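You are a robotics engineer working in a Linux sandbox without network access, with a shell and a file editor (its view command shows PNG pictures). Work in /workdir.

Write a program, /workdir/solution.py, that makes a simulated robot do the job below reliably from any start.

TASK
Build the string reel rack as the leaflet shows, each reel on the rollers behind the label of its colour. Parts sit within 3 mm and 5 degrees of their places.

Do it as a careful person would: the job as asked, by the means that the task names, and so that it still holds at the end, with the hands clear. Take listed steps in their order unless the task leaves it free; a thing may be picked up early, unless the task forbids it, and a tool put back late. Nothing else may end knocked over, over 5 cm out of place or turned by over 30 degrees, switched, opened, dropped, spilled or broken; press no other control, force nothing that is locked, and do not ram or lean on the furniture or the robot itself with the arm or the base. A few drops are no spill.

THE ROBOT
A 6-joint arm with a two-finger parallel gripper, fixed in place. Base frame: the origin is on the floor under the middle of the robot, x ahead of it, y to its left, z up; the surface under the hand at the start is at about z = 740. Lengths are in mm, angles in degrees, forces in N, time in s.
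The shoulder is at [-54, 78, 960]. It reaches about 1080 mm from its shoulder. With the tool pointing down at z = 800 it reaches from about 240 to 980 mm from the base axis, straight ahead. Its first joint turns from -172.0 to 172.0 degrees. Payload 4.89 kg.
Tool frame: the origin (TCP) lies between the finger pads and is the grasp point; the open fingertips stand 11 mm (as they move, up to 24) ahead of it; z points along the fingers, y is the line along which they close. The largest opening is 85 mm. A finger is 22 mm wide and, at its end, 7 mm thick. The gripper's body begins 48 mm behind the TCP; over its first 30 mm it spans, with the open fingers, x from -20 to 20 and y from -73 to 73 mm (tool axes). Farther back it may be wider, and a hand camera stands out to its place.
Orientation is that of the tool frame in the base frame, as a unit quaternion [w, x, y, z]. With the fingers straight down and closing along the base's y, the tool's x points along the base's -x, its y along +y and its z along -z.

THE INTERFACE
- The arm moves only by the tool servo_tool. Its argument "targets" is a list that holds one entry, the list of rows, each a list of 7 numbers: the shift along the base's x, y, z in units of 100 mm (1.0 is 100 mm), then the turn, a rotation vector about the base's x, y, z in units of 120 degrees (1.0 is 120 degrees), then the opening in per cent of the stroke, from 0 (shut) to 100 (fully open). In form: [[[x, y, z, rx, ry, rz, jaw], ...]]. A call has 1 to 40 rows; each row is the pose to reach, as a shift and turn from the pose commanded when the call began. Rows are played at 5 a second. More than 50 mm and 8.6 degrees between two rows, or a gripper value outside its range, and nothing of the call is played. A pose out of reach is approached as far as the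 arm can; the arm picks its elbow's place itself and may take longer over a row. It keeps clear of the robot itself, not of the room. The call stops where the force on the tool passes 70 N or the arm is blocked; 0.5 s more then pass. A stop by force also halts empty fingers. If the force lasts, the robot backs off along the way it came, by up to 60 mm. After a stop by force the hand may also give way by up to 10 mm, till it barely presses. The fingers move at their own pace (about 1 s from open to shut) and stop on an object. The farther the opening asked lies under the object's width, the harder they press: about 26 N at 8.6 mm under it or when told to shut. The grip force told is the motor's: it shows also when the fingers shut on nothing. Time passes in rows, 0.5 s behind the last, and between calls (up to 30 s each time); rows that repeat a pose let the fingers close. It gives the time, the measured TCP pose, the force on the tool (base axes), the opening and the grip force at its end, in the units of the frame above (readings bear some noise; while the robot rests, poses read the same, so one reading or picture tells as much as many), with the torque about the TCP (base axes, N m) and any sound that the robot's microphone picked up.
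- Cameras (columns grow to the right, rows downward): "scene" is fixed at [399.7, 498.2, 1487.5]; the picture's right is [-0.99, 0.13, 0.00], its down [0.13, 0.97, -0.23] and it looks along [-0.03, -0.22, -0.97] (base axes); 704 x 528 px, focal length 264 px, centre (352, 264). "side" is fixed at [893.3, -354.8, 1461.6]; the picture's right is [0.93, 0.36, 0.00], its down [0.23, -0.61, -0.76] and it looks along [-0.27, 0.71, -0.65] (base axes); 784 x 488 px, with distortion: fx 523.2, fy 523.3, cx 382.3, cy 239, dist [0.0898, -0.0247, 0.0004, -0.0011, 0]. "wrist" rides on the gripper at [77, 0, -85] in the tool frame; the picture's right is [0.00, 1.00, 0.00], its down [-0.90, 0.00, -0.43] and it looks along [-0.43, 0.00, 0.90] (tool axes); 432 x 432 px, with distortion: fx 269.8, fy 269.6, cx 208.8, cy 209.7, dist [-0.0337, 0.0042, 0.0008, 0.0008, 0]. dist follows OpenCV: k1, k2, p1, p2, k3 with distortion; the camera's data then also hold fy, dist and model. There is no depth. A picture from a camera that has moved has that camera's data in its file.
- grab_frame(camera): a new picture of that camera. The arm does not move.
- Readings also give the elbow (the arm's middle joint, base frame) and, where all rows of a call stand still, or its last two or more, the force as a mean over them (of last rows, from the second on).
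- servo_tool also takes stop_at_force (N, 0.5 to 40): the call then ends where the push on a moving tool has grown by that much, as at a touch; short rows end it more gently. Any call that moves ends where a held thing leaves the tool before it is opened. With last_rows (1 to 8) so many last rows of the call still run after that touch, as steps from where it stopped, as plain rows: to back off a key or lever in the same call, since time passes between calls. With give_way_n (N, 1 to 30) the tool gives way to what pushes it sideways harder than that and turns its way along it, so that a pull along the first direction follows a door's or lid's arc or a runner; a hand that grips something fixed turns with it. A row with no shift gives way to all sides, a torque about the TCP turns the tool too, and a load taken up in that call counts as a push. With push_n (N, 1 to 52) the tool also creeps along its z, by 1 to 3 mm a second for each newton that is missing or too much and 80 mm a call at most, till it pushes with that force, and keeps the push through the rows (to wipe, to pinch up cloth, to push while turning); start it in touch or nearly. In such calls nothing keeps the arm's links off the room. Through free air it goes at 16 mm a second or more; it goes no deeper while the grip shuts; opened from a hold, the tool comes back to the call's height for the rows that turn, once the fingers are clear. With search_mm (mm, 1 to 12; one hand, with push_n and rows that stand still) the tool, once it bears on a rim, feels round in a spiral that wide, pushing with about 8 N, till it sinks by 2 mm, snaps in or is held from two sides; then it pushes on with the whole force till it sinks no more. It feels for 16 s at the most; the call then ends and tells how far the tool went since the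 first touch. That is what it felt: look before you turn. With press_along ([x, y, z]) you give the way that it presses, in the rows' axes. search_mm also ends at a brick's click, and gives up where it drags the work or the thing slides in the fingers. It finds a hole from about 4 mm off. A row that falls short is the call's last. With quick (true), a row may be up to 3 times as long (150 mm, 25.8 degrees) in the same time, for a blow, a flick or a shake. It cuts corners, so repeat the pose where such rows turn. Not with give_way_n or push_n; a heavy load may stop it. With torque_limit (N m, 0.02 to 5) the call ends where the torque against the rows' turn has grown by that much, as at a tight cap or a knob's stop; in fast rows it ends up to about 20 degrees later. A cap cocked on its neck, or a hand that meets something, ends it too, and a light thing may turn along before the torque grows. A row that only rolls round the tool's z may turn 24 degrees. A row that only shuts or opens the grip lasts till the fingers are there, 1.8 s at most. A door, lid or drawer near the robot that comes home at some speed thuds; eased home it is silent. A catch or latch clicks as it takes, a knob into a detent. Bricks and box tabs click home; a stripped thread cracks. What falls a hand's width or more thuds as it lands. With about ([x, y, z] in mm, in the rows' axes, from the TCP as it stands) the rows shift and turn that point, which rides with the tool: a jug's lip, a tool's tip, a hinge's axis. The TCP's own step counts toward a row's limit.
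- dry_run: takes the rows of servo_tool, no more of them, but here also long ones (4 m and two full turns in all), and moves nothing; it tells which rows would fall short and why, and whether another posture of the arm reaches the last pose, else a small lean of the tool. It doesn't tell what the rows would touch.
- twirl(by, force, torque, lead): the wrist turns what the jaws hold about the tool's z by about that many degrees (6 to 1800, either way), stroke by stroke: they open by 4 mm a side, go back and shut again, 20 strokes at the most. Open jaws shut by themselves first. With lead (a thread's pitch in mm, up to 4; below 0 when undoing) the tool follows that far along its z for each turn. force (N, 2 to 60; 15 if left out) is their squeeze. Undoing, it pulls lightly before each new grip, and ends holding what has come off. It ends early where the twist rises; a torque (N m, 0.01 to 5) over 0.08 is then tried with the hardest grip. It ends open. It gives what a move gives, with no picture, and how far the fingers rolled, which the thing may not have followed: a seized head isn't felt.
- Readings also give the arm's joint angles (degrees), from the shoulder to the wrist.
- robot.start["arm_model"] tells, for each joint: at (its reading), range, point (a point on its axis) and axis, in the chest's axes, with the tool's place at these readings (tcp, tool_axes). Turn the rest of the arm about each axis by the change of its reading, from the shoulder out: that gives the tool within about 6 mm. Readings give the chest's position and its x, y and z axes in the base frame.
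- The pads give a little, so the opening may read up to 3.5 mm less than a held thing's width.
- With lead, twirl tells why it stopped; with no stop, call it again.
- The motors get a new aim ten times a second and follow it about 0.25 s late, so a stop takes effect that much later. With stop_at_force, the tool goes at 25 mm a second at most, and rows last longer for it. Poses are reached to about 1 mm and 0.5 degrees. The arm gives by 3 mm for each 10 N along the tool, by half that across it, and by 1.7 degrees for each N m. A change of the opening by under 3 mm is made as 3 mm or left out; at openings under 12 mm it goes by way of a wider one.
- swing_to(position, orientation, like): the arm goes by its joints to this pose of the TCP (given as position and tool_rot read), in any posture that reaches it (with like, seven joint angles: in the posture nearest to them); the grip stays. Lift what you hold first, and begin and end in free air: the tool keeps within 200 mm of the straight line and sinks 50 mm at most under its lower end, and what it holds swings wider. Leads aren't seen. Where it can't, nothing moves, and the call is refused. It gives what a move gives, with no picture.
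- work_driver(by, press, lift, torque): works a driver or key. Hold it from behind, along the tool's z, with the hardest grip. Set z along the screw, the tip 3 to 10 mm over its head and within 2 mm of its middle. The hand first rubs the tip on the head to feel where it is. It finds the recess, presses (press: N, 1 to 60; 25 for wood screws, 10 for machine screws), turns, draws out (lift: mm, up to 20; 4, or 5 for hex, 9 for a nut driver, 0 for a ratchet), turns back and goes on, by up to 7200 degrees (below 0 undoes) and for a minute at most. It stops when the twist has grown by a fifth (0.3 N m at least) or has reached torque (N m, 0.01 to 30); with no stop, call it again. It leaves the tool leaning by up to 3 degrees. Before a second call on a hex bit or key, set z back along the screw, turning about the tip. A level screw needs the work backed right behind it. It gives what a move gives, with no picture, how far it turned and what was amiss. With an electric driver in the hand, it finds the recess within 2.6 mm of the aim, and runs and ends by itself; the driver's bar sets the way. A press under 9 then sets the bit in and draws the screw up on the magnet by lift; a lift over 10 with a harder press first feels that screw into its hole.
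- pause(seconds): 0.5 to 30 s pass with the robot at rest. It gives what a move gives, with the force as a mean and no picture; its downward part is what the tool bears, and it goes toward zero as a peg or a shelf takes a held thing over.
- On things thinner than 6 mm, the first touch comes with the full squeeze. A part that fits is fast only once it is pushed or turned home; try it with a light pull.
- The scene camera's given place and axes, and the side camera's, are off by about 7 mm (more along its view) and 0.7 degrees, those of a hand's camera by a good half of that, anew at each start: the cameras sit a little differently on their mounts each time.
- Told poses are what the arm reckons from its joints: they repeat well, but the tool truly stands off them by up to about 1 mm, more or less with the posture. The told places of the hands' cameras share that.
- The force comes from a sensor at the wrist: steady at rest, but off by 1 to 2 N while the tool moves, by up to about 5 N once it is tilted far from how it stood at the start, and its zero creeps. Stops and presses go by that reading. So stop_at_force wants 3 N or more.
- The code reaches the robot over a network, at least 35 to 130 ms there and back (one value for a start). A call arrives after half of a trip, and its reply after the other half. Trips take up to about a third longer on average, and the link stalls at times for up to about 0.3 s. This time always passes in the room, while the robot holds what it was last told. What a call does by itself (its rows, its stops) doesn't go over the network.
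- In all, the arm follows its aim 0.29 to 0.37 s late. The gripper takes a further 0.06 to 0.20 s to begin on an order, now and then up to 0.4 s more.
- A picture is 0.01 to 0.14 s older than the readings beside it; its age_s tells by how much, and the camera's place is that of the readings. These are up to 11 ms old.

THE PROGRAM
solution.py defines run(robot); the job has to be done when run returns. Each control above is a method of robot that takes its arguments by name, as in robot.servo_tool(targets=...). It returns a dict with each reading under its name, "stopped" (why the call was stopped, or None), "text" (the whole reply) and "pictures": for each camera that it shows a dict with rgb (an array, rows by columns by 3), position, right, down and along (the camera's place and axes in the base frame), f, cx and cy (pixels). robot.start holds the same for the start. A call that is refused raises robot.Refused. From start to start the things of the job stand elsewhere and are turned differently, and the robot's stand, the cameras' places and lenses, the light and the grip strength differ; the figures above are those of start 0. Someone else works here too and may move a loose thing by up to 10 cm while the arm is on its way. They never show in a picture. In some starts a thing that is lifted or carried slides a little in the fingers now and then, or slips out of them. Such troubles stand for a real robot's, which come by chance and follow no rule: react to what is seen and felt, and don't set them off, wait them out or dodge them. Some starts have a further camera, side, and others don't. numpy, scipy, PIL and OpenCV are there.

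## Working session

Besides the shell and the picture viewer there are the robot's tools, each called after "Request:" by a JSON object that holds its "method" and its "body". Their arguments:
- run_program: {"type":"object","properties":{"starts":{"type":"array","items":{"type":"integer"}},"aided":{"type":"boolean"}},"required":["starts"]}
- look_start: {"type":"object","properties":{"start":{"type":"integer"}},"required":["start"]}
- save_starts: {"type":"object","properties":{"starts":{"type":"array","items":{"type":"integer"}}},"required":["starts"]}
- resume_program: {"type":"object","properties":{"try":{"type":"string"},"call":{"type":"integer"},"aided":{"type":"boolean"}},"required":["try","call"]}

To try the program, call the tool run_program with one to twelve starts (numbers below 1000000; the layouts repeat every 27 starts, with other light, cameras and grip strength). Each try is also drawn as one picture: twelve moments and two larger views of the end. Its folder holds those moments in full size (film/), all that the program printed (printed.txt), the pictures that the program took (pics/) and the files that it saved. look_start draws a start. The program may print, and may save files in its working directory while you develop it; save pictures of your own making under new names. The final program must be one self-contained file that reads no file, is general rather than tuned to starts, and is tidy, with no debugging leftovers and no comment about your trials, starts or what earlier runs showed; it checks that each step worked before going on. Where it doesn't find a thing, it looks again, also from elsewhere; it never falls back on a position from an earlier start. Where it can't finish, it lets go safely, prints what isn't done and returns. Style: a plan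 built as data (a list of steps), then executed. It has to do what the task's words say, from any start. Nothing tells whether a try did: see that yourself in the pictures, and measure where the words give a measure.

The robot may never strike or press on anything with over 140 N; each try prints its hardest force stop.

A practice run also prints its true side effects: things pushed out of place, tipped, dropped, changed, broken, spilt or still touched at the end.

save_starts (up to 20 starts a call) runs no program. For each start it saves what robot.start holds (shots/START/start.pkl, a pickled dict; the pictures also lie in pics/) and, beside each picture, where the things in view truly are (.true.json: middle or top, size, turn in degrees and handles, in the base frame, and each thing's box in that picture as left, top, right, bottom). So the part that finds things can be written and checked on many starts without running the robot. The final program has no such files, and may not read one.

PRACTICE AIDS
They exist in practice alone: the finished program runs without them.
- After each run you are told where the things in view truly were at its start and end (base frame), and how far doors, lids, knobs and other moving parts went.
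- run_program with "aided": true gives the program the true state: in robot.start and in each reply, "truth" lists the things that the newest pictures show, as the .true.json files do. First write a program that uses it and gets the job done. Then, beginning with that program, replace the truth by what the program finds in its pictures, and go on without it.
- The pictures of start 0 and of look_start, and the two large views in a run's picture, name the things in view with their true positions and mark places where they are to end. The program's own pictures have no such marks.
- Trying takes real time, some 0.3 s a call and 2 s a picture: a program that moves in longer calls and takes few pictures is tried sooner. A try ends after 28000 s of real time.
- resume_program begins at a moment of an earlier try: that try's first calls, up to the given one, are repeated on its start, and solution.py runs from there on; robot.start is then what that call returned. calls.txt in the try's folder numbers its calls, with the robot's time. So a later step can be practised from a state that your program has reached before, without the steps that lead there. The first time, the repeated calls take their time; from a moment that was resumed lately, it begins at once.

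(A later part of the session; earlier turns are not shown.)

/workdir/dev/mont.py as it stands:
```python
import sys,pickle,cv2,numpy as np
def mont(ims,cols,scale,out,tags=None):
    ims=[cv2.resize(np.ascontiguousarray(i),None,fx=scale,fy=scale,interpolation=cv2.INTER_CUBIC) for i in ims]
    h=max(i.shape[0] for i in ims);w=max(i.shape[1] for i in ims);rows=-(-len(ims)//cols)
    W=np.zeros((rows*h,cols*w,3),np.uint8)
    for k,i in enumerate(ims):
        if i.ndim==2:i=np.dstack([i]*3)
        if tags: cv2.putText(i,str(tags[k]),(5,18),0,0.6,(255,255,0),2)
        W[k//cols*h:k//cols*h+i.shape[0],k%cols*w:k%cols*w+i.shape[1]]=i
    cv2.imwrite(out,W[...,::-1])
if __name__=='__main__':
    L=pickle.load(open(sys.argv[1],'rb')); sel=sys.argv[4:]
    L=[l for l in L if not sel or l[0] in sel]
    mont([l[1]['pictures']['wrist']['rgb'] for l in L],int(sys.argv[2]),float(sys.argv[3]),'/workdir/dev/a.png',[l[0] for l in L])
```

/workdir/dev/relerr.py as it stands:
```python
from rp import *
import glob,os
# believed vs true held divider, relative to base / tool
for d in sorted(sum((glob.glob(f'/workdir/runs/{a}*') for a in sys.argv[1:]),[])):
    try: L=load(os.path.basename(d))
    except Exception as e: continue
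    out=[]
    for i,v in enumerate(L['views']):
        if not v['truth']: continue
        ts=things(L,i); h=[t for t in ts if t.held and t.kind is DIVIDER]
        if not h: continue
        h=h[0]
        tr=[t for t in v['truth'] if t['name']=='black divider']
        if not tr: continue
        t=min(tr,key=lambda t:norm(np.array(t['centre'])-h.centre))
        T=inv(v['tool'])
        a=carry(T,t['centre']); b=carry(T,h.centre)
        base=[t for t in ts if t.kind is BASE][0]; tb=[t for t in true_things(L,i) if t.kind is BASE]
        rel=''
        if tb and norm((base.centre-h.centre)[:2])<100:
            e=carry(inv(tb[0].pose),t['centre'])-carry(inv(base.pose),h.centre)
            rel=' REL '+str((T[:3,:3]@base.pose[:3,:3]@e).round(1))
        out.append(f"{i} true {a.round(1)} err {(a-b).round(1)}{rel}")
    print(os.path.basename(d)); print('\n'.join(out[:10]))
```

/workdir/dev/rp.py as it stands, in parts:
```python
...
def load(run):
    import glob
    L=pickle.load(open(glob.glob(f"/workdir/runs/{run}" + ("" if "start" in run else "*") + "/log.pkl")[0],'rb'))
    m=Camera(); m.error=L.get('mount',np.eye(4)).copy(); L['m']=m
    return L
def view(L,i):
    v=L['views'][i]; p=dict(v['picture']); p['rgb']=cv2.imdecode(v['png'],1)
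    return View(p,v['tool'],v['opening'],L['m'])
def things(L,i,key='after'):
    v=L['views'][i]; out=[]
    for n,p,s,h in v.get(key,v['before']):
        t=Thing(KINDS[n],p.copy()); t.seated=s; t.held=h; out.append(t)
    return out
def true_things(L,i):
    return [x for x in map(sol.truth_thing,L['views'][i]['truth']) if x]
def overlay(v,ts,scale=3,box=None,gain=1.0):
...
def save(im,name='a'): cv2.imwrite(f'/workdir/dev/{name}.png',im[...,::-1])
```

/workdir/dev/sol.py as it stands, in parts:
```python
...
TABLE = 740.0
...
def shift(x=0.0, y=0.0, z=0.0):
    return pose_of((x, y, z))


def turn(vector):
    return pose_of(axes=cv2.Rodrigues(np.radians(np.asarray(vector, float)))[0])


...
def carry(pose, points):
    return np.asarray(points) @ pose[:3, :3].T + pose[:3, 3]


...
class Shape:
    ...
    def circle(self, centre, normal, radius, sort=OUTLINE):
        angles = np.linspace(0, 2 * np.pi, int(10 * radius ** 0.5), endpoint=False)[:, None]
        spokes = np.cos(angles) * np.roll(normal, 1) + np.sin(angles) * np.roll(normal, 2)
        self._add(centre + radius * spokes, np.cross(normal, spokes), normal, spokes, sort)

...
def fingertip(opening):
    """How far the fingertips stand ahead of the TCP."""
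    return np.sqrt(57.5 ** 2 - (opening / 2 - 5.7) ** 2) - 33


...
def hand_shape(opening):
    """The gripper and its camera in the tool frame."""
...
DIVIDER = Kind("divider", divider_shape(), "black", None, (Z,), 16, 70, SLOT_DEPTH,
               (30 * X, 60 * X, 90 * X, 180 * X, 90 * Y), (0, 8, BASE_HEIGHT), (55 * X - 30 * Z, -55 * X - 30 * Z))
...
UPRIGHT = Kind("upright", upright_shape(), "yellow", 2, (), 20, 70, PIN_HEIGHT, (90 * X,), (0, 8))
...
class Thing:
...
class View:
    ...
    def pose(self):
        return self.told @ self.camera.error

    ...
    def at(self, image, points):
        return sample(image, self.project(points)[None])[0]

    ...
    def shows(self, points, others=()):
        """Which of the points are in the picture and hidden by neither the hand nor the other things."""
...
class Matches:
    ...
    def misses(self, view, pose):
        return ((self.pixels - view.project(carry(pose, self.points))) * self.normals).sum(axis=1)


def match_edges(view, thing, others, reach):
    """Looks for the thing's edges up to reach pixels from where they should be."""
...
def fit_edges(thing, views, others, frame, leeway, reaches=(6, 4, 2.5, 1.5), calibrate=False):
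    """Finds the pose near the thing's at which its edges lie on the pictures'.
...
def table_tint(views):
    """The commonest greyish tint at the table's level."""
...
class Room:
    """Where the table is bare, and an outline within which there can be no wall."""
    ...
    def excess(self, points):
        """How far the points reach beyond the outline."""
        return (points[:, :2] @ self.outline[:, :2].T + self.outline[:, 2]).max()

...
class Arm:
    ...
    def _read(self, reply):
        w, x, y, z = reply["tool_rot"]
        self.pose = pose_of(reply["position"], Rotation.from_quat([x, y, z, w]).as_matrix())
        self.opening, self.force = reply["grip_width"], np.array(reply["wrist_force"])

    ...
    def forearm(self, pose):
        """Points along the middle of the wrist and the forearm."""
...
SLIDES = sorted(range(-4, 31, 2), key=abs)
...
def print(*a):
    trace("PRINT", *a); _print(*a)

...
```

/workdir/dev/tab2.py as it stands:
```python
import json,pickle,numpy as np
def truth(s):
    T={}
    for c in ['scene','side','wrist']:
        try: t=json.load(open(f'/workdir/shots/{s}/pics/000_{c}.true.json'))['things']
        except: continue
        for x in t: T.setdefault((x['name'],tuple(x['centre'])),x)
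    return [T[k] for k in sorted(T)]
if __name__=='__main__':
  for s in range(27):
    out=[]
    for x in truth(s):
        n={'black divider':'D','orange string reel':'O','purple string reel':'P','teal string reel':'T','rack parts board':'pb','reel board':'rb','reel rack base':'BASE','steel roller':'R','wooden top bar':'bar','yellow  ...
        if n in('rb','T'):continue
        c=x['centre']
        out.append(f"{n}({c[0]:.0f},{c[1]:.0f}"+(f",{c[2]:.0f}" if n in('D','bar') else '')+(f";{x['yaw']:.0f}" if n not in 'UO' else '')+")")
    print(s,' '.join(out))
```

View /workdir/runs/016_start9/film.png

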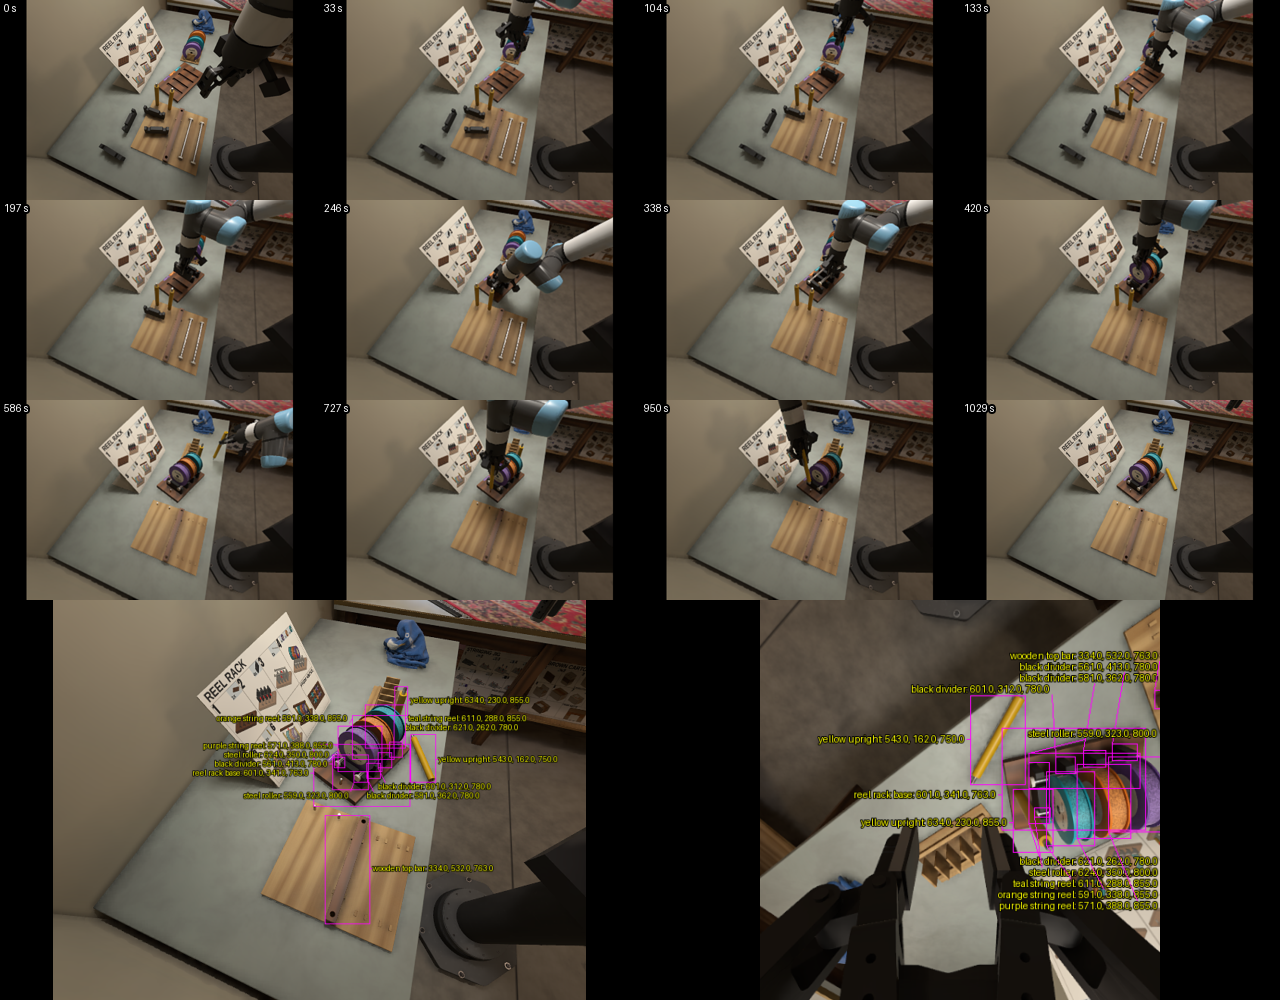

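```bash
cd /workdir/dev; grep -v -E 'view|reviewed|stops so far: [0-9]+.\]$|seated' ../runs/016_start9/trace.txt | awk -F'[][]' '$2>=298 && $2<=405' | grep -v -E 'settle|choice|TEXT' | cut -c1-135 | awk 'NR<=42 || NR>=100' | head -90
```

```text
[298] == step upright onto pin 2 2
[298] grip upright [659.86  60.04 749.58] [ -0.07  17.21 122.21] lean 44.9 34 [0. 0. 1.]
[300] fit part 0.81 108 [-0.5  -0.    0.67] [-0.    0.12  0.  ]
[303] gripped 19.5 [ 1.4 -0.7  0. ] [ 0.59  0.22 -0.03]
[304]    true yellow upright [646.0, 71.0, 820.0] -130.0 90 in tool [23.1  0.2 46.3] w 19.5
[305] fit held 1.0 58 [0.   0.04 0.04] [-0.07  0.09  0.07] centre [10.28  0.08 33.84]
[306] fit held 1.0 58 [-0.   -0.02  0.02] [-0.01 -0.02  0.02] centre [10.27  0.07 33.86]
[306] set aside [660.  60. 740.] 0
[307]    true yellow upright [660.0, 59.0, 859.0] -79.0 180 in tool [22.9  0.2 46.1] w 19.5
[308] fit held 0.91 58 [0.   0.02 0.01] [-0.09  0.08  0.09] centre [10.3   0.13 33.85]
[309]    true yellow upright [660.0, 59.0, 849.0] -79.0 180 in tool [22.6 -0.4 46.6] w 19.5
[310]    true yellow upright [660.0, 59.0, 833.0] -79.0 180 in tool [22.9  0.2 46.2] w 19.5
[318] missing upright 0.38
[324] missing upright 0.38
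[330] missing upright 0.38
[336] missing upright 0.38
[342] missing upright 0.38
[348] found upright 0.38 [660.53  58.46 839.52] [-0.   -0.   89.72]
[348] == step upright onto pin 2 3
[348] grip upright [660.53  58.46 839.52] [  0.     0.   150.34] lean 0.0 34 None
[350] fit part 0.66 139 [ 0.45 -2.89 -0.  ] [-0.   -0.    0.01]
[353] gripped 19.5 [-0.6 -0.3  0.9] [-0.02  0.4  -0.06]
[354]    true yellow upright [660.0, 58.0, 903.0] -79.0 180 in tool [ 3.8 -0.2 65. ] w 19.5
[355] fit held 0.63 99 [-0.01 -0.   -4.03] [-0.17  0.01  0.  ] centre [ 0.21  0.13 54.75]
[356]    true yellow upright [545.0, 447.0, 1046.0] -132.0 180 in tool [ 3.7 -0.2 65.2] w 19.5
[357] fit held 0.63 86 [-0.06  0.   -4.39] [-0.11  0.58  0.  ] centre [ 0.53  0.2  50.36]
[357] fit base 0.73 118 [-0.44 -0.25  0.  ] [-0.    0.    0.16]
[358]    true yellow upright [546.0, 447.0, 1042.0] -132.0 179 in tool [ 3.5  0.6 65. ] w 19.5
[359]    true yellow upright [546.0, 446.0, 882.0] -132.0 179 in tool [ 3.7 -0.2 65.4] w 19.5
[360] fit held 0.67 86 [0.   0.1  0.11] [-0.16  0.03  0.  ] centre [ 0.55  0.4  50.47]
[360] fit base 0.94 90 [0.09 0.31 0.  ] [-0.    0.   -0.01]
[361]    true yellow upright [546.0, 447.0, 879.0] -131.0 180 in tool [ 4.  -0.3 63.8] w 19.5
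[369] inserted upright 0 True before [ -0.88  -0.59 -31.2 ] after [ -0.34   0.06 -30.32] [-0.1 -0.3  2.6]
[370] fit held 0.64 79 [-0.05 -0.18 -4.4 ] [ 0.11 -0.44 -0.  ] centre [ 0.24  0.15 46.07]
[370] height [34.74]
[372]    true yellow upright [546.0, 446.0, 888.0] -132.0 179 in tool [ 3.   0.1 55. ] w 19.5
[373] fit held 0.66 77 [-0.01 -0.04 -0.7 ] [ 0.02 -0.26  0.  ] centre [ 0.1   0.1  45.37]
[373] fit base 0.91 89 [-0.06  0.15  0.01] [-0.    0.   -0.02]
[374]    true yellow upright [546.0, 449.0, 879.0] -132.0 179 in tool [ 3.6  0.4 55.2] w 19.5
[375]    true yellow upright [546.0, 445.0, 879.0] -132.0 179 in tool [ 3.3  0.2 55.1] w 19.5
[376]    true yellow upright [546.0, 447.0, 879.0] -132.0 180 in tool [ 2.2  0.  55.1] w 19.5
[378]    true yellow upright [546.0, 448.0, 879.0] -133.0 179 in tool [ 2.7  0.3 55. ] w 19.5
```

```bash
cd /workdir/dev; cat fake.py; python3 -c "import mujoco" 2>&1 | tail -1; grep -l -E 'leant on|blocked' ../runs/*/trace.txt; cat > t.py <<'E'
from fake import *
import glob,os
ims=[]
for run in ['016_start6','016_start17','016_start5','016_start11','016_start9','016_start15']:
    L=load(run); vs=[view(L,i) for i in range(12)]; L['m'].tint=table_tint(vs[:6]); ts=things(L,11)
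    room=Room(vs,ts)
    # top-down mosaic
    g=np.array([(x,y,TABLE) for y in np.arange(1250,-350,-3.) for x in np.arange(-150,1350,3.)])
    acc=np.zeros((len(g),3));n=np.zeros(len(g))
    for v in vs:
        for k in range(0,len(g),30000):
            s=v.shows(g[k:k+30000]); acc[k:k+30000]+=v.at(v.rgb,g[k:k+30000])*s[:,None]; n[k:k+30000]+=s
    im=(acc/np.maximum(n,1)[:,None]).reshape(-1,500,3).astype(np.uint8).copy()
    ex=(g[:,:2]@room.outline[:,:2].T+room.outline[:,2]).max(axis=1).reshape(-1,500)
    im[abs(ex)<2]=(255,0,0)
    for p in room.bare_spots: cv2.circle(im,(int((p[0]+150)/3),int((1250-p[1])/3)),1,(0,255,0),-1)
    ims.append(im)
    if run=='016_start6':
        class R: start=L['start']
        arm=Arm(R)
        for i,(nm,kw,r) in enumerate(L['calls']):
            if r.get('stopped') and 'blocked' in r['stopped']:
                arm._read(r); f=arm.forearm(arm.pose)
                for p in f[:4]: cv2.circle(im,(int((p[0]+150)/3),int((1250-p[1])/3)),2,(0,255,255),-1)
                print(i+1,[round(room.excess(p[None])) for p in f[:5]],round(room.excess(carry(arm.pose,hand_shape(30).skin))),f[0].round())
save(np.vstack([np.hstack(ims[:3]),np.hstack(ims[3:])]))
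E
python3 t.py
```

```text
import pickle,sys,json,numpy as np
from rp import *
from tab2 import truth
class Fake:
    Refused=KeyError
    def __init__(s,n):
        s.start=pickle.load(open(f'/workdir/shots/{n}/start.pkl','rb')); s.start['truth']=truth(n)
class Stub(Room):
    def __init__(s,things):
        within=np.vstack([150*np.array([X,Y,-X,-Y]),*(t.skin for t in things)]); s.outline=ConvexHull(within[:,:2]).equations
def one(n):
    r=sol._Robot(Fake(n)); b=Builder(r); b.things=truth_things(r); b.base=[t for t in b.things if t.kind is BASE][0]; b.room=Stub(b.things)
    out=[]
    for step in make_plan(('teal','orange','purple')):
        parts=[t for t in b.loose_parts() if t.kind is step.kind]
        c=b.choose_grip(parts,step)
        if not c: out.append(f'NOGRIP({step.kind.name},{len(parts)})'); continue
        part,grip=c; a=float(sol._OUT[-1].split()[2])
        b.held,b.in_hand,b.grip=part,grip.in_hand,grip
        t=b.choose_target(step,part,grip.in_hand) if grip.then_up is None else None; c=float(sol._OUT[-1].split()[2])
        b.held=None; b.built[step]=part; part.pose=b.base.pose@step.seat
        out.append(f"{step.kind.name[0]}{a:.0f}/"+(f"{c:.0f}" if t is not None else "NONE" if grip.then_up is None else "turn"))
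    return str(n)+' '+' '.join(out)
if __name__=='__main__':
    from multiprocessing import Pool
    with Pool(2) as p:
        for o in p.imap(one,range(27)): print(o)
../runs/016_start6/trace.txt
cwd /workdir/dev
141 [-6, -32, -98, -162, -162] 30 [ 307.  736. 1185.]
149 [-6, -33, -98, -162, -162] 30 [ 309.  737. 1186.]
157 [-6, -32, -96, -160, -160] 30 [ 320.  749. 1181.]
158 [-6, -33, -97, -161, -161] 30 [ 321.  749. 1188.]
166 [-6, -33, -97, -161, -161] 30 [ 315.  744. 1183.]
167 [-6, -33, -97, -161, -161] 30 [ 314.  743. 1199.]
168 [-6, -33, -97, -161, -161] 30 [ 314.  743. 1205.]
176 [-6, -33, -97, -161, -161] 30 [ 311.  741. 1184.]
177 [-6, -34, -97, -161, -161] 30 [ 311.  740. 1205.]
185 [-6, -33, -97, -161, -161] 30 [ 314.  743. 1182.]
186 [-6, -33, -97, -161, -161] 30 [ 313.  742. 1199.]
187 [-6, -33, -97, -161, -161] 30 [ 313.  742. 1208.]
195 [-17, -43, -107, -171, -171] 18 [ 328.  740. 1181.]
203 [-5, -32, -96, -160, -160] 30 [ 326.  755. 1158.]
204 [-5, -31, -95, -159, -159] 31 [ 325.  755. 1167.]
205 [-5, -31, -95, -159, -159] 31 [ 324.  754. 1199.]
206 [-5, -31, -95, -159, -159] 31 [ 324.  754. 1216.]
```

View /workdir/dev/a.png

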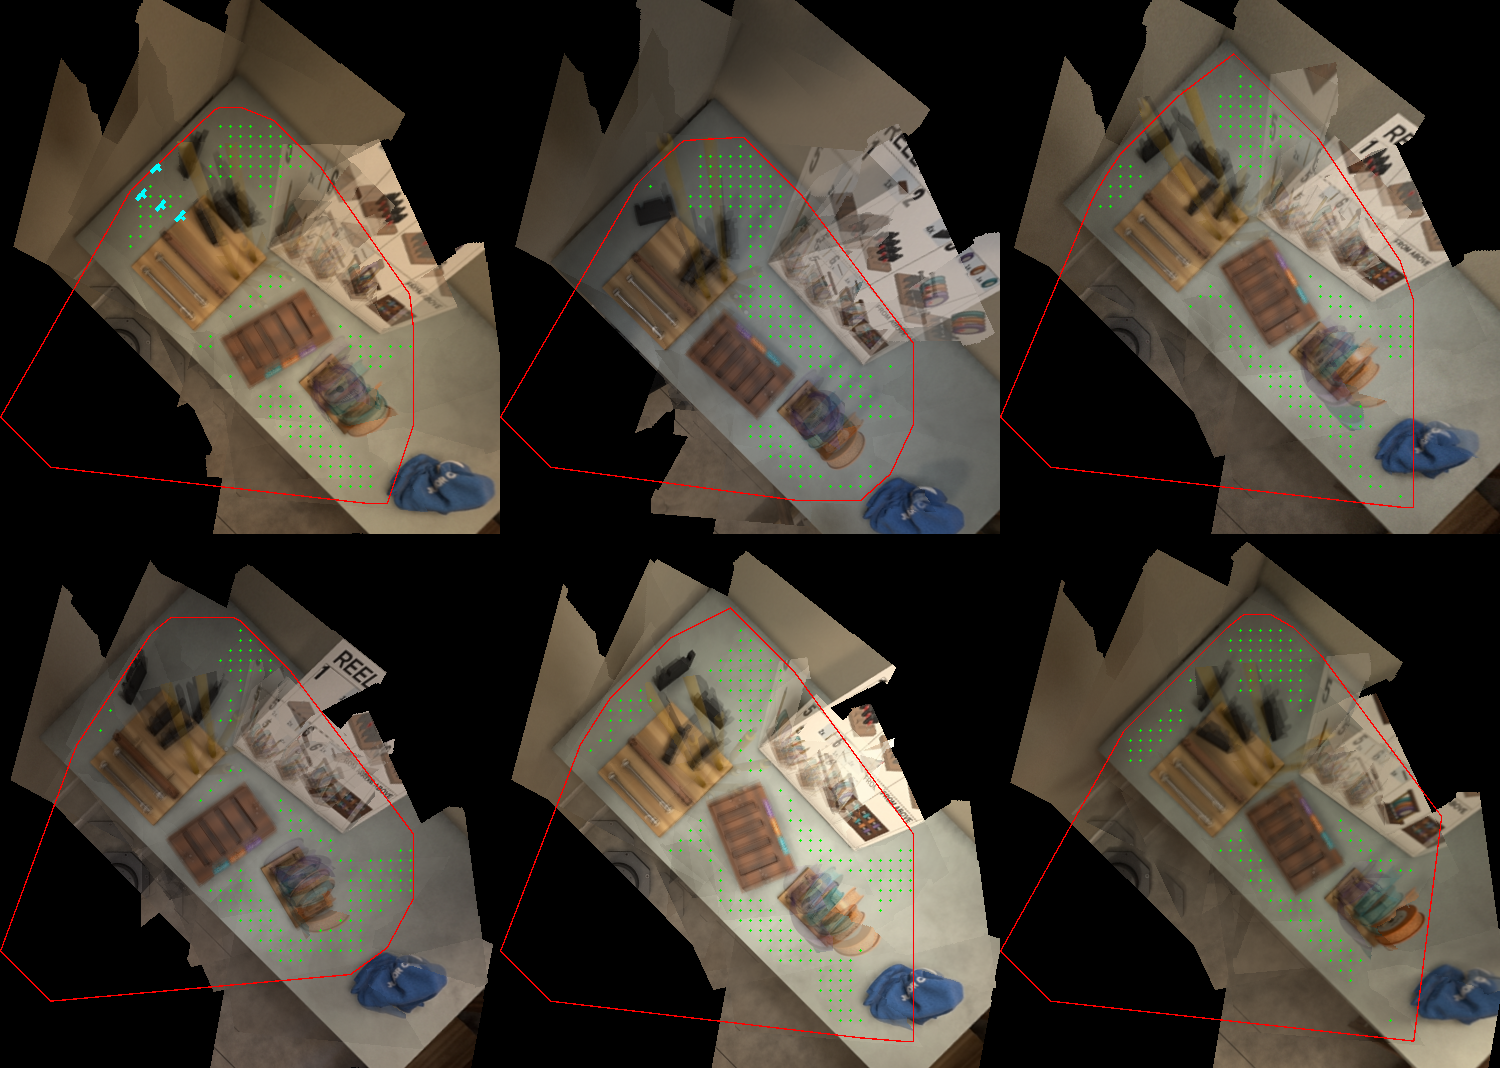

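```bash
cd /workdir/runs; grep -E '== step div|height|set aside' 016_start3/trace.txt | sed -E 's/^\[[0-9]+\] //; s/height //; s/== step divider into/\n/; s/set aside.*/ASIDE/' | tr -d '\n' | sed 's/ slot/\nslot/g' | tr -s ' '; echo; grep -E '== step div|height|set aside' 016_start5/trace.txt 016_start6/trace.txt 016_start11/trace.txt 016_start1[45]/trace.txt | grep -B1 height | cut -c1-100
```

```text
slot 1 1[11.37 9.97][11.15 9.99][9.8 9.3][7.6 8.16][10.66 9.95][9.25 8.92][6.24 6.59][11.4 10.43][9.58 8.59][ 9.75 10.56][9.35 9.89][10.85 11.41]
slot 2 1[13.18 12.86][9.79 9.28][6.99 6.68][9.33 8.7 ][8.52 8.98][8.35 7.91][7.61 6.94][11.18 10.44][10.46 9.89][10.27 10.59][10.06 10.41][10.27 10.6 ][9.41 9.07]ASIDE
slot 2 2[10.88 10.05][9.58 8.78][8.24 7.44][8.49 8.37][7.32 6.71][6.83 6.06][6.24 4.98][8.38 7.36][9.31 8.55][ 9.94 10.94][ 9.4 10.38][ 9.97 10.97][8.47 7.94]ASIDE
slot 2 3[9.62 9.3 ][6.66 6.36][ 9.85 -2.7 ]
slot 3 1[11.87 11.6 ][8.3 8.04][5.71 5.67][11.17 11.11][5.51 5.44]
slot 4 1[6.56 6.66][11.95 11.61][11.87 11.99][6.99 7.1 ][10.74 11.3 ][13.34 13.47][6.03 5.72][13.11 13.89][6.47 6.59][6.47 6.58][3.96 4.08][6.14 6.27][ 8.31 11.14]ASIDE
slot 4 2[10.96 12.17][ 9.62 10.64][10.04 11.28][11.81 13.27]
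016_start5/trace.txt:[75] == step divider into slot 3 1
016_start5/trace.txt:[96] height [-3.61 -1.23]
--
016_start6/trace.txt:[41] == step divider into slot 2 1
016_start6/trace.txt:[62] height [ 0.57 -0.44]
--
016_start11/trace.txt:[40] == step divider into slot 2 1
016_start11/trace.txt:[54] height [8.74 7.6 ]
016_start11/trace.txt:[61] height [12.41 12.74]
016_start11/trace.txt:[69] height [13.54 13.19]
016_start11/trace.txt:[78] == step divider into slot 3 1
016_start11/trace.txt:[93] height [-0.47 -0.83]
016_start11/trace.txt:[96] == step divider into slot 4 1
016_start11/trace.txt:[111] height [4.95 5.3 ]
016_start11/trace.txt:[119] height [5.   5.05]
016_start11/trace.txt:[130] height [3.43 3.86]
016_start11/trace.txt:[136] height [ 9.19 10.33]
```

```bash
cd /workdir/runs; for r in 016_start3 016_start11; do echo $r; grep -E 'true black divider|inserted divider|height' $r/trace.txt | awk '/true black/ && $NF>15 && $NF<17 {t=$0; sub(/.*divider /,"",t); sub(/ in tool.*/,"",t)} /inserted/ {f=$0; sub(/.*after/,"",f); a=$4} /height/ {print a, t, f, $3,$4,$5,$6}' | tr -s ' ' | head -22; done; grep -h -B3 -A1 'inserted \(upright\|top bar\|roller\) [1-9]' 01[2356]*/trace.txt | grep -E 'height' | head
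```

```text
016_start3
0 [640.0, 359.0, 791.0] 83.0 1 [ -3.16 -0. -10.73] [ 0.5 -0.4 1.2] [11.37 9.97] 
1 [640.0, 359.0, 791.0] 82.0 1 [ -3. -0.08 -10.27] [0.9 0.6 0.9] [11.15 9.99] 
2 [641.0, 359.0, 791.0] 83.0 1 [ -4.67 0.45 -11.35] [0.1 0.5 0.7] [9.8 9.3] 
3 [638.0, 360.0, 790.0] 83.0 0 [-1.25 0.42 -7.55] [-2.1 -0.2 -1.6] [7.6 8.16] 
4 [639.0, 359.0, 790.0] 83.0 1 [ -1.27 -0.44 -10.26] [-2.8 0.8 1.5] [10.66 9.95] 
5 [641.0, 360.0, 791.0] 83.0 1 [ -3.84 0.66 -11.51] [ 0.4 -0.7 0.8] [9.25 8.92] 
6 [639.0, 360.0, 789.0] 83.0 0 [-1.16 0.63 -6.72] [-1.6 0.1 -1.7] [6.24 6.59] 
7 [642.0, 359.0, 791.0] 82.0 1 [ -4.49 -0.37 -10.61] [-0.1 0.3 0.8] [11.4 10.43] 
8 [644.0, 359.0, 791.0] 83.0 1 [ -6.43 0.42 -11.01] [-0.2 -0.4 1.4] [9.58 8.59] 
9 [639.0, 362.0, 792.0] 83.0 0 [ -1.33 2.34 -10.61] [-0.8 -0.1 1.1] [ 9.75 10.56] 
10 [640.0, 358.0, 792.0] 82.0 0 [-2. -1.87 -9.63] [0.2 0.2 1.4] [9.35 9.89] 
11 [642.0, 361.0, 792.0] 82.0 0 [ -3.68 2.33 -11.3 ] [-0.5 -0.1 1.9] [10.85 11.41] 
0 [629.0, 306.0, 791.0] 83.0 1 [ 2.33 0.09 -11.19] [-0.1 -0.5 -0.5] [13.18 12.86] 
1 [628.0, 307.0, 791.0] 82.0 1 [ 2.37 0.23 -10.6 ] [-0.3 0.1 0. ] [9.79 9.28] 
2 [628.0, 307.0, 790.0] 82.0 3 [ 1.85 0.27 -8.07] [-0.7 -0.5 -0.4] [6.99 6.68] 
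3 [626.0, 307.0, 791.0] 82.0 1 [ 3.14 0.05 -9.74] [-0.6 -0.8 0. ] [9.33 8.7 ] 
4 [626.0, 306.0, 791.0] 83.0 1 [ 2.61 -0.51 -9.38] [ 0.2 0. -0.1] [8.52 8.98] 
5 [627.0, 307.0, 791.0] 82.0 2 [ 2.08 0.36 -10.11] [ 0. -0.6 0.9] [8.35 7.91] 
6 [625.0, 307.0, 790.0] 83.0 2 [ 3.26 -0.16 -9.76] [ 0.2 -0.3 0.7] [7.61 6.94] 
7 [627.0, 306.0, 792.0] 82.0 0 [ 1.05 -0.82 -10.98] [-0.2 0.3 1.9] [11.18 10.44] 
8 [629.0, 307.0, 792.0] 83.0 1 [ -1.15 0.24 -10.47] [0.3 0.3 1.3] [10.46 9.89] 
9 [625.0, 309.0, 792.0] 83.0 0 [ 3.21 2.12 -10.8 ] [-0.2 -0.4 1. ] [10.27 10.59] 
016_start11
0 [488.0, 342.0, 791.0] 35.0 1 [ 0.58 -0.24 -8.14] [0. 0. 1.7] [8.74 7.6 ] 
1 [487.0, 343.0, 790.0] 35.0 0 [-0.81 -0.42 -8.74] [-0.7 1.5 -1.6] [12.41 12.74] 
2 [487.0, 343.0, 791.0] 36.0 0 [ 0.23 -0.87 -11.56] [-0.2 0.4 1.1] [13.54 13.19] 
0 [530.0, 375.0, 780.0] -145.0 0 [ -0.15 0.38 -12.02] [0.5 0.1 1. ] [-0.47 -0.83] 
0 [574.0, 407.0, 790.0] -145.0 0 [-0.9 0.43 -9.15] [ 0.5 -0.4 -0.9] [4.95 5.3 ] 
1 [574.0, 407.0, 790.0] -145.0 1 [-1.08 -0.14 -9.07] [ 0.3 -0.4 -0.9] [5. 5.05] 
2 [574.0, 407.0, 790.0] -144.0 1 [-0.8 0.41 -9.28] [-0.5 -1.4 -1.6] [3.43 3.86] 
3 [573.0, 409.0, 792.0] -144.0 0 [ 0.56 0.25 -9.26] [ 0.1 -0.1 1.9] [ 9.19 10.33] 
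```

```bash
cd /workdir/dev; sed -i 's/out\[:10\]/out[:40]/' relerr.py; python3 relerr.py 016_start11 | tr -s ' '; cat > t.py <<'E'
from rp import *
L=load('016_start11')
ims=[]
ids=[i for i in range(len(L['views'])) if any(h and n=='divider' for n,p,s,h in L['views'][i]['before'])]
for i in (ids[3],ids[5],ids[-10],ids[-9],ids[-8],ids[-5]):
    v=view(L,i); ts=things(L,i); print(i)
    ims.append(overlay(v,ts,2,(140,60,280,432),1.7))
save(np.hstack(ims))
E
python3 t.py | tr '\n' ' '
```

```text
cwd /workdir/dev
016_start11
13 true [-0.9 0.1 14.3] err [ 0.3 -0.1 -2.2]
14 true [-0.6 0.3 14.6] err [ 1.2 0.2 -1.7] REL [ 1.2 1.1 -1.7]
17 true [-0.7 0.1 14. ] err [-0.1 -0.2 -2.1]
18 true [ 0. 0.3 14.3] err [ 1.7 0.1 -3.2] REL [ 1.6 1.2 -3.3]
19 true [-0.2 -1. 14.7] err [ 1.5 -1. -2.8] REL [ 1.3 0.1 -2.8]
20 true [-0.3 -0.5 14.4] err [ 1. -0.6 -1.5] REL [ 0.8 0.4 -1.5]
21 true [ 0.3 -0.6 14.6] err [ 0.8 -0.8 2.6] REL [0.6 0.2 2.6]
22 true [ 0.1 -0.3 14.4] err [ 0.7 -0.6 0.3] REL [0.6 0.4 0.4]
23 true [-0.1 0.1 14.6] err [-0.2 -0.2 2.3] REL [-0.3 0.8 2.4]
24 true [-0.7 -0.2 14. ] err [-0.7 -0.5 1.6] REL [-0.8 0.5 1.7]
27 true [-0.3 -0.5 24.3] err [ 0. -0.8 -1. ]
28 true [-0.1 0. 23.8] err [-0.6 -0.1 -0.4] REL [ 0.4 -0.9 -0.4]
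29 true [ 0.6 0.1 36.2] err [ 0.6 0.2 -0.7] REL [ 1.6 -0.6 -0.7]
32 true [-0.9 0.5 13.6] err [-0.9 0.2 -0.3]
33 true [-0.1 0.5 13.8] err [ 1.3 0.6 -1.1] REL [ 2.6 -0.2 -1.1]
34 true [-0.1 0.3 14. ] err [ 1.2 0.3 -4.9] REL [ 2.5 -0.4 -4.9]
35 true [-0.3 0.1 13.6] err [ 1. 0.1 -1.4] REL [ 2.5 -0.5 -1.4]
36 true [-0. 0.7 14.1] err [ 1.2 0.7 -5. ] REL [ 2.7 0.1 -5. ]
37 true [-0.2 -0.2 13.5] err [ 0.9 -0.1 -1.5] REL [ 2.4 -0.8 -1.5]
38 true [-0.1 0.2 14.3] err [ 1.9 0.3 -6.4] REL [ 3.3 -0.4 -6.4]
39 true [-0.3 0.3 13.9] err [ 1.5 0.3 -2.8] REL [ 2.8 -0.2 -2.8]
40 true [ 0.2 0.6 13.9] err [ 2.1 0.6 -2.2] REL [ 3.5 0.1 -2.2]
41 true [-0.3 -0.1 13.9] err [ 1.1 -0. -2.4] REL [ 2.6 -0.7 -2.4]
cwd /workdir/dev 18 20 32 33 34 37 
```

View /workdir/dev/a.png

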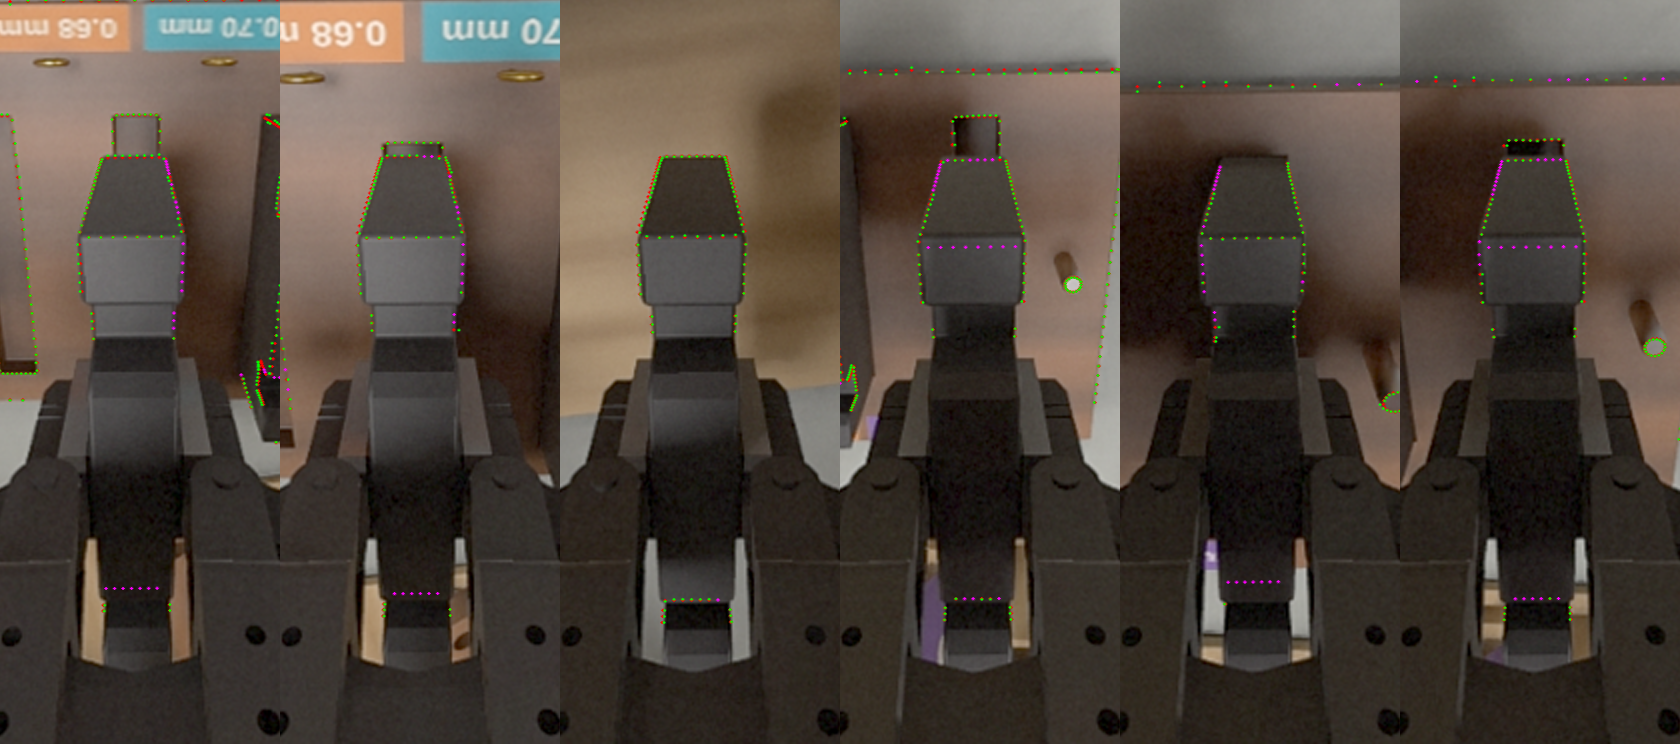

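```bash
cd /workdir/dev; cat > held.py <<'E'
from rp import *
import glob,os,collections
from multiprocessing import Pool
cv2.setNumThreads(1)
def shares(thing,v,others):
    m=match_edges(v,thing,others,2.5)
    if not len(m.points): return 0,0
    ok=m.found&(abs(m.misses(v,thing.pose))<1); c=abs(m.normals[:,1])>0.7
    soft=m.found*np.exp(-0.5*(m.misses(v,thing.pose)/1.2)**2)
    return ok[c].sum()/(c.sum()+5), soft[c].sum()/(c.sum()+5)
VAR=[('old',0,0,0),('doubt',0,0,.06),('cross',.4,0,0),('soft',0,.4,0),('soft+d',0,.4,.04)]
def see(v,part,others,var,turning):
    _,w1,w2,d0=var
    pads=v.tool@shift(z=fingertip(part.kind.width)-8); along=0.1 if part.kind is UPRIGHT else 1
    def ff(pose,swing,doubt):
        f=fit_edges(Thing(part.kind,pose),[v],others,pads,(along,.2,1,.2,swing,.2),(4,2.5,1.5))
        a,b=shares(Thing(part.kind,f.pose),v,others) if w1+w2 else (0,0)
        return replace(f,support=(1-w1-w2)*f.support+w1*a+w2*b-doubt)
    swing=0.5 if part.kind is UPRIGHT or turning else 0.03
    fit=max(ff(shift(z=-s)@part.pose,swing,abs(s)/600+d0*(s!=0)) for s in SLIDES[:10])
    if part.kind.spin_axis!=1:
        fit=max(fit,*(ff(pads@turn(a*Y)@inv(pads)@p,2,.12) for a in (-6,-4,-2,2,4,6) for p in (fit.pose,)))
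    return fit
def one(run):
    L=load(run); rows=[]; cur=None; last=-9
    for i,vv in enumerate(L['views']):
        ts=things(L,i,'before'); h=[t for t in ts if t.held]
        if not h or not vv['truth']: continue
        h=h[0]; v=view(L,i); others=[t for t in ts if not t.held]
        if i!=last+1: cur=[inv(v.tool)@h.pose]*len(VAR); first=i
        last=i
        if i-first>7: continue
        tr=[t for t in true_things(L,i) if t.kind is h.kind]
        tc=[np.array(t['centre']) for t in vv['truth'] if h.kind.name.split()[0] in t['name']]
        if not tc: continue
        c=min(tc,key=lambda c:norm(c-h.centre)); c=carry(inv(v.tool),c); row=[]
        turning=abs(h.pose[2,2])<.9 and h.kind.spin_axis in (None,2)
        for k,var in enumerate(VAR):
            f=see(v,Thing(h.kind,v.tool@cur[k]),others,var,turning)
            if f.support>.35: cur[k]=inv(v.tool)@f.pose
            e=c-carry(cur[k],93*Z if h.kind is UPRIGHT else h.kind.shape.centre); row.append((e[0],e[2],f.support))
        if not turning and abs(row[0][1])<15: rows.append((run,i,h.kind.name.split()[-1]+('-deep' if h.kind is DIVIDER and run>'015' else ''),row))
    return rows
if __name__=='__main__':
    runs=[os.path.basename(d) for a in sys.argv[1:] for d in sorted(glob.glob(f'/workdir/runs/{a}*'))]
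    with Pool(2) as p: rows=sum(p.map(one,runs,1),[])
    pickle.dump(rows,open('held.pkl','wb'))
    for kind in sorted({r[2] for r in rows}):
        A=np.array([r[3] for r in rows if r[2]==kind]); print(kind,len(A))
        for k,var in enumerate(VAR):
            a=A[:,k]; print('  %-7s x mean %.2f rms %.2f  z mean %.2f rms %.2f  |z|>2.5: %d  support min %.2f p5 %.2f'%(var[0],a[:,0].mean(),np.sqrt((a[:,0]**2).mean()),a[:,1].mean(),np.sqrt((a[:,1]**2).mean()),(abs(a[:,1])>2.5).sum(),a[:,2].min(),np.percentile(a[:,2],5)))
E
time OMP_NUM_THREADS=1 OPENBLAS_NUM_THREADS=1 python3 held.py 012 013 016
```

```text
cwd /workdir/dev
bar 45
  old     x mean 1.63 rms 4.37  z mean -0.30 rms 2.11  |z|>2.5: 9  support min 0.60 p5 0.63
  doubt   x mean 1.79 rms 4.58  z mean 0.09 rms 1.60  |z|>2.5: 7  support min 0.58 p5 0.62
  cross   x mean 1.75 rms 4.60  z mean 0.10 rms 2.16  |z|>2.5: 9  support min 0.45 p5 0.46
  soft    x mean 1.74 rms 4.57  z mean 0.39 rms 2.08  |z|>2.5: 8  support min 0.45 p5 0.46
  soft+d  x mean 1.71 rms 4.46  z mean 0.52 rms 1.77  |z|>2.5: 7  support min 0.42 p5 0.45
divider 131
  old     x mean 0.26 rms 0.79  z mean -0.23 rms 1.23  |z|>2.5: 8  support min 0.45 p5 0.60
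  doubt   x mean 0.19 rms 0.76  z mean 0.05 rms 1.08  |z|>2.5: 8  support min 0.45 p5 0.58
  cross   x mean 0.08 rms 0.97  z mean -0.03 rms 1.93  |z|>2.5: 13  support min 0.44 p5 0.52
  soft    x mean 0.07 rms 0.94  z mean 0.07 rms 1.77  |z|>2.5: 11  support min 0.43 p5 0.52
  soft+d  x mean 0.01 rms 0.91  z mean 0.18 rms 1.73  |z|>2.5: 11  support min 0.42 p5 0.51
divider-deep 132
  old     x mean 0.58 rms 0.96  z mean -0.99 rms 2.04  |z|>2.5: 19  support min 0.41 p5 0.51
  doubt   x mean 0.50 rms 1.01  z mean -0.78 rms 1.69  |z|>2.5: 17  support min 0.40 p5 0.48
  cross   x mean 0.55 rms 1.06  z mean -1.44 rms 3.16  |z|>2.5: 31  support min 0.35 p5 0.45
  soft    x mean 0.51 rms 1.02  z mean -1.51 rms 3.37  |z|>2.5: 29  support min 0.35 p5 0.45
  soft+d  x mean 0.37 rms 0.90  z mean -0.84 rms 2.28  |z|>2.5: 24  support min 0.39 p5 0.41
reel 137
  old     x mean 0.22 rms 0.65  z mean -0.02 rms 0.60  |z|>2.5: 0  support min 0.65 p5 0.73
  doubt   x mean 0.24 rms 0.68  z mean -0.07 rms 0.53  |z|>2.5: 0  support min 0.60 p5 0.73
  cross   x mean 0.12 rms 0.66  z mean 0.18 rms 0.68  |z|>2.5: 0  support min 0.56 p5 0.64
  soft    x mean 0.14 rms 0.65  z mean 0.15 rms 0.63  |z|>2.5: 0  support min 0.61 p5 0.68
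  soft+d  x mean 0.18 rms 0.65  z mean 0.04 rms 0.60  |z|>2.5: 0  support min 0.59 p5 0.65
roller 71
  old     x mean -0.27 rms 0.53  z mean 0.36 rms 1.42  |z|>2.5: 5  support min 0.56 p5 0.66
  doubt   x mean -0.25 rms 0.53  z mean 0.58 rms 1.02  |z|>2.5: 1  support min 0.54 p5 0.67
  cross   x mean -0.27 rms 0.54  z mean 0.31 rms 1.30  |z|>2.5: 3  support min 0.58 p5 0.62
  soft    x mean -0.26 rms 0.54  z mean 0.38 rms 1.23  |z|>2.5: 2  support min 0.58 p5 0.64
  soft+d  x mean -0.25 rms 0.53  z mean 0.48 rms 1.19  |z|>2.5: 2  support min 0.56 p5 0.63
upright 131
  old     x mean 0.39 rms 1.45  z mean 0.77 rms 2.94  |z|>2.5: 12  support min 0.45 p5 0.64
  doubt   x mean 0.37 rms 1.45  z mean 0.74 rms 2.31  |z|>2.5: 7  support min 0.41 p5 0.60
  cross   x mean 0.36 rms 1.45  z mean 0.75 rms 2.61  |z|>2.5: 10  support min 0.29 p5 0.54
  soft    x mean 0.38 rms 1.45  z mean 0.78 rms 2.47  |z|>2.5: 9  support min 0.30 p5 0.55
  soft+d  x mean 0.38 rms 1.45  z mean 0.81 rms 2.16  |z|>2.5: 4  support min 0.29 p5 0.57
real	6m13.336s
user	12m17.548s
sys	0m1.347s
```

```bash
cd /workdir/dev; cat > t.py <<'E'
import pickle,numpy as np,collections
rows=pickle.load(open('held.pkl','rb')); d=collections.defaultdict(list)
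for run,i,k,r in rows:
    if k in('bar','upright','divider') and (abs(r[1][0])>1.8 or abs(r[1][1])>2.5): d[run,k].append(f"{i}:{r[1][0]:.1f},{r[1][1]:.1f}")
for k,v in d.items(): print(*k,*v)
E
python3 t.py; grep -n 'DIVIDER:' -A2 ../runs/012_start3/solution.py | sed -n 1,4p
```

```text
012_start11 bar 27:0.8,2.6 28:-0.0,2.6
012_start17 divider 18:1.8,-3.5
013_start1 bar 135:10.3,-0.3 136:9.9,-0.1 137:10.7,-0.0 138:10.5,-2.7 139:11.0,-2.0 140:11.2,-2.5 141:11.4,-2.2 142:11.0,-2.0
013_start10 upright 102:1.1,-3.7
013_start12 divider 29:2.5,-0.0
013_start12 bar 103:-1.9,-0.2 105:0.8,-2.9
013_start13 divider 14:-2.3,3.1 15:-1.5,3.0 16:-1.4,2.8 17:-1.0,2.6 18:-1.2,3.7
013_start5 divider 20:0.4,-3.5 21:0.7,-3.3
013_start5 upright 73:-2.7,2.1 77:-1.3,-7.8
016_start11 bar 48:0.7,4.0 49:0.9,4.1 50:0.1,4.4
016_start9 upright 84:13.6,13.3 104:3.6,11.7 107:3.2,10.8 108:2.9,11.1 109:1.8,1.0 110:2.1,1.0 111:2.0,4.5
381:PARTS = {UPRIGHT: 2, **{reel: 1 for reel in REELS.values()}, BAR: 1, DIVIDER: 4, ROLLER: 2}
382-
383-
--
```

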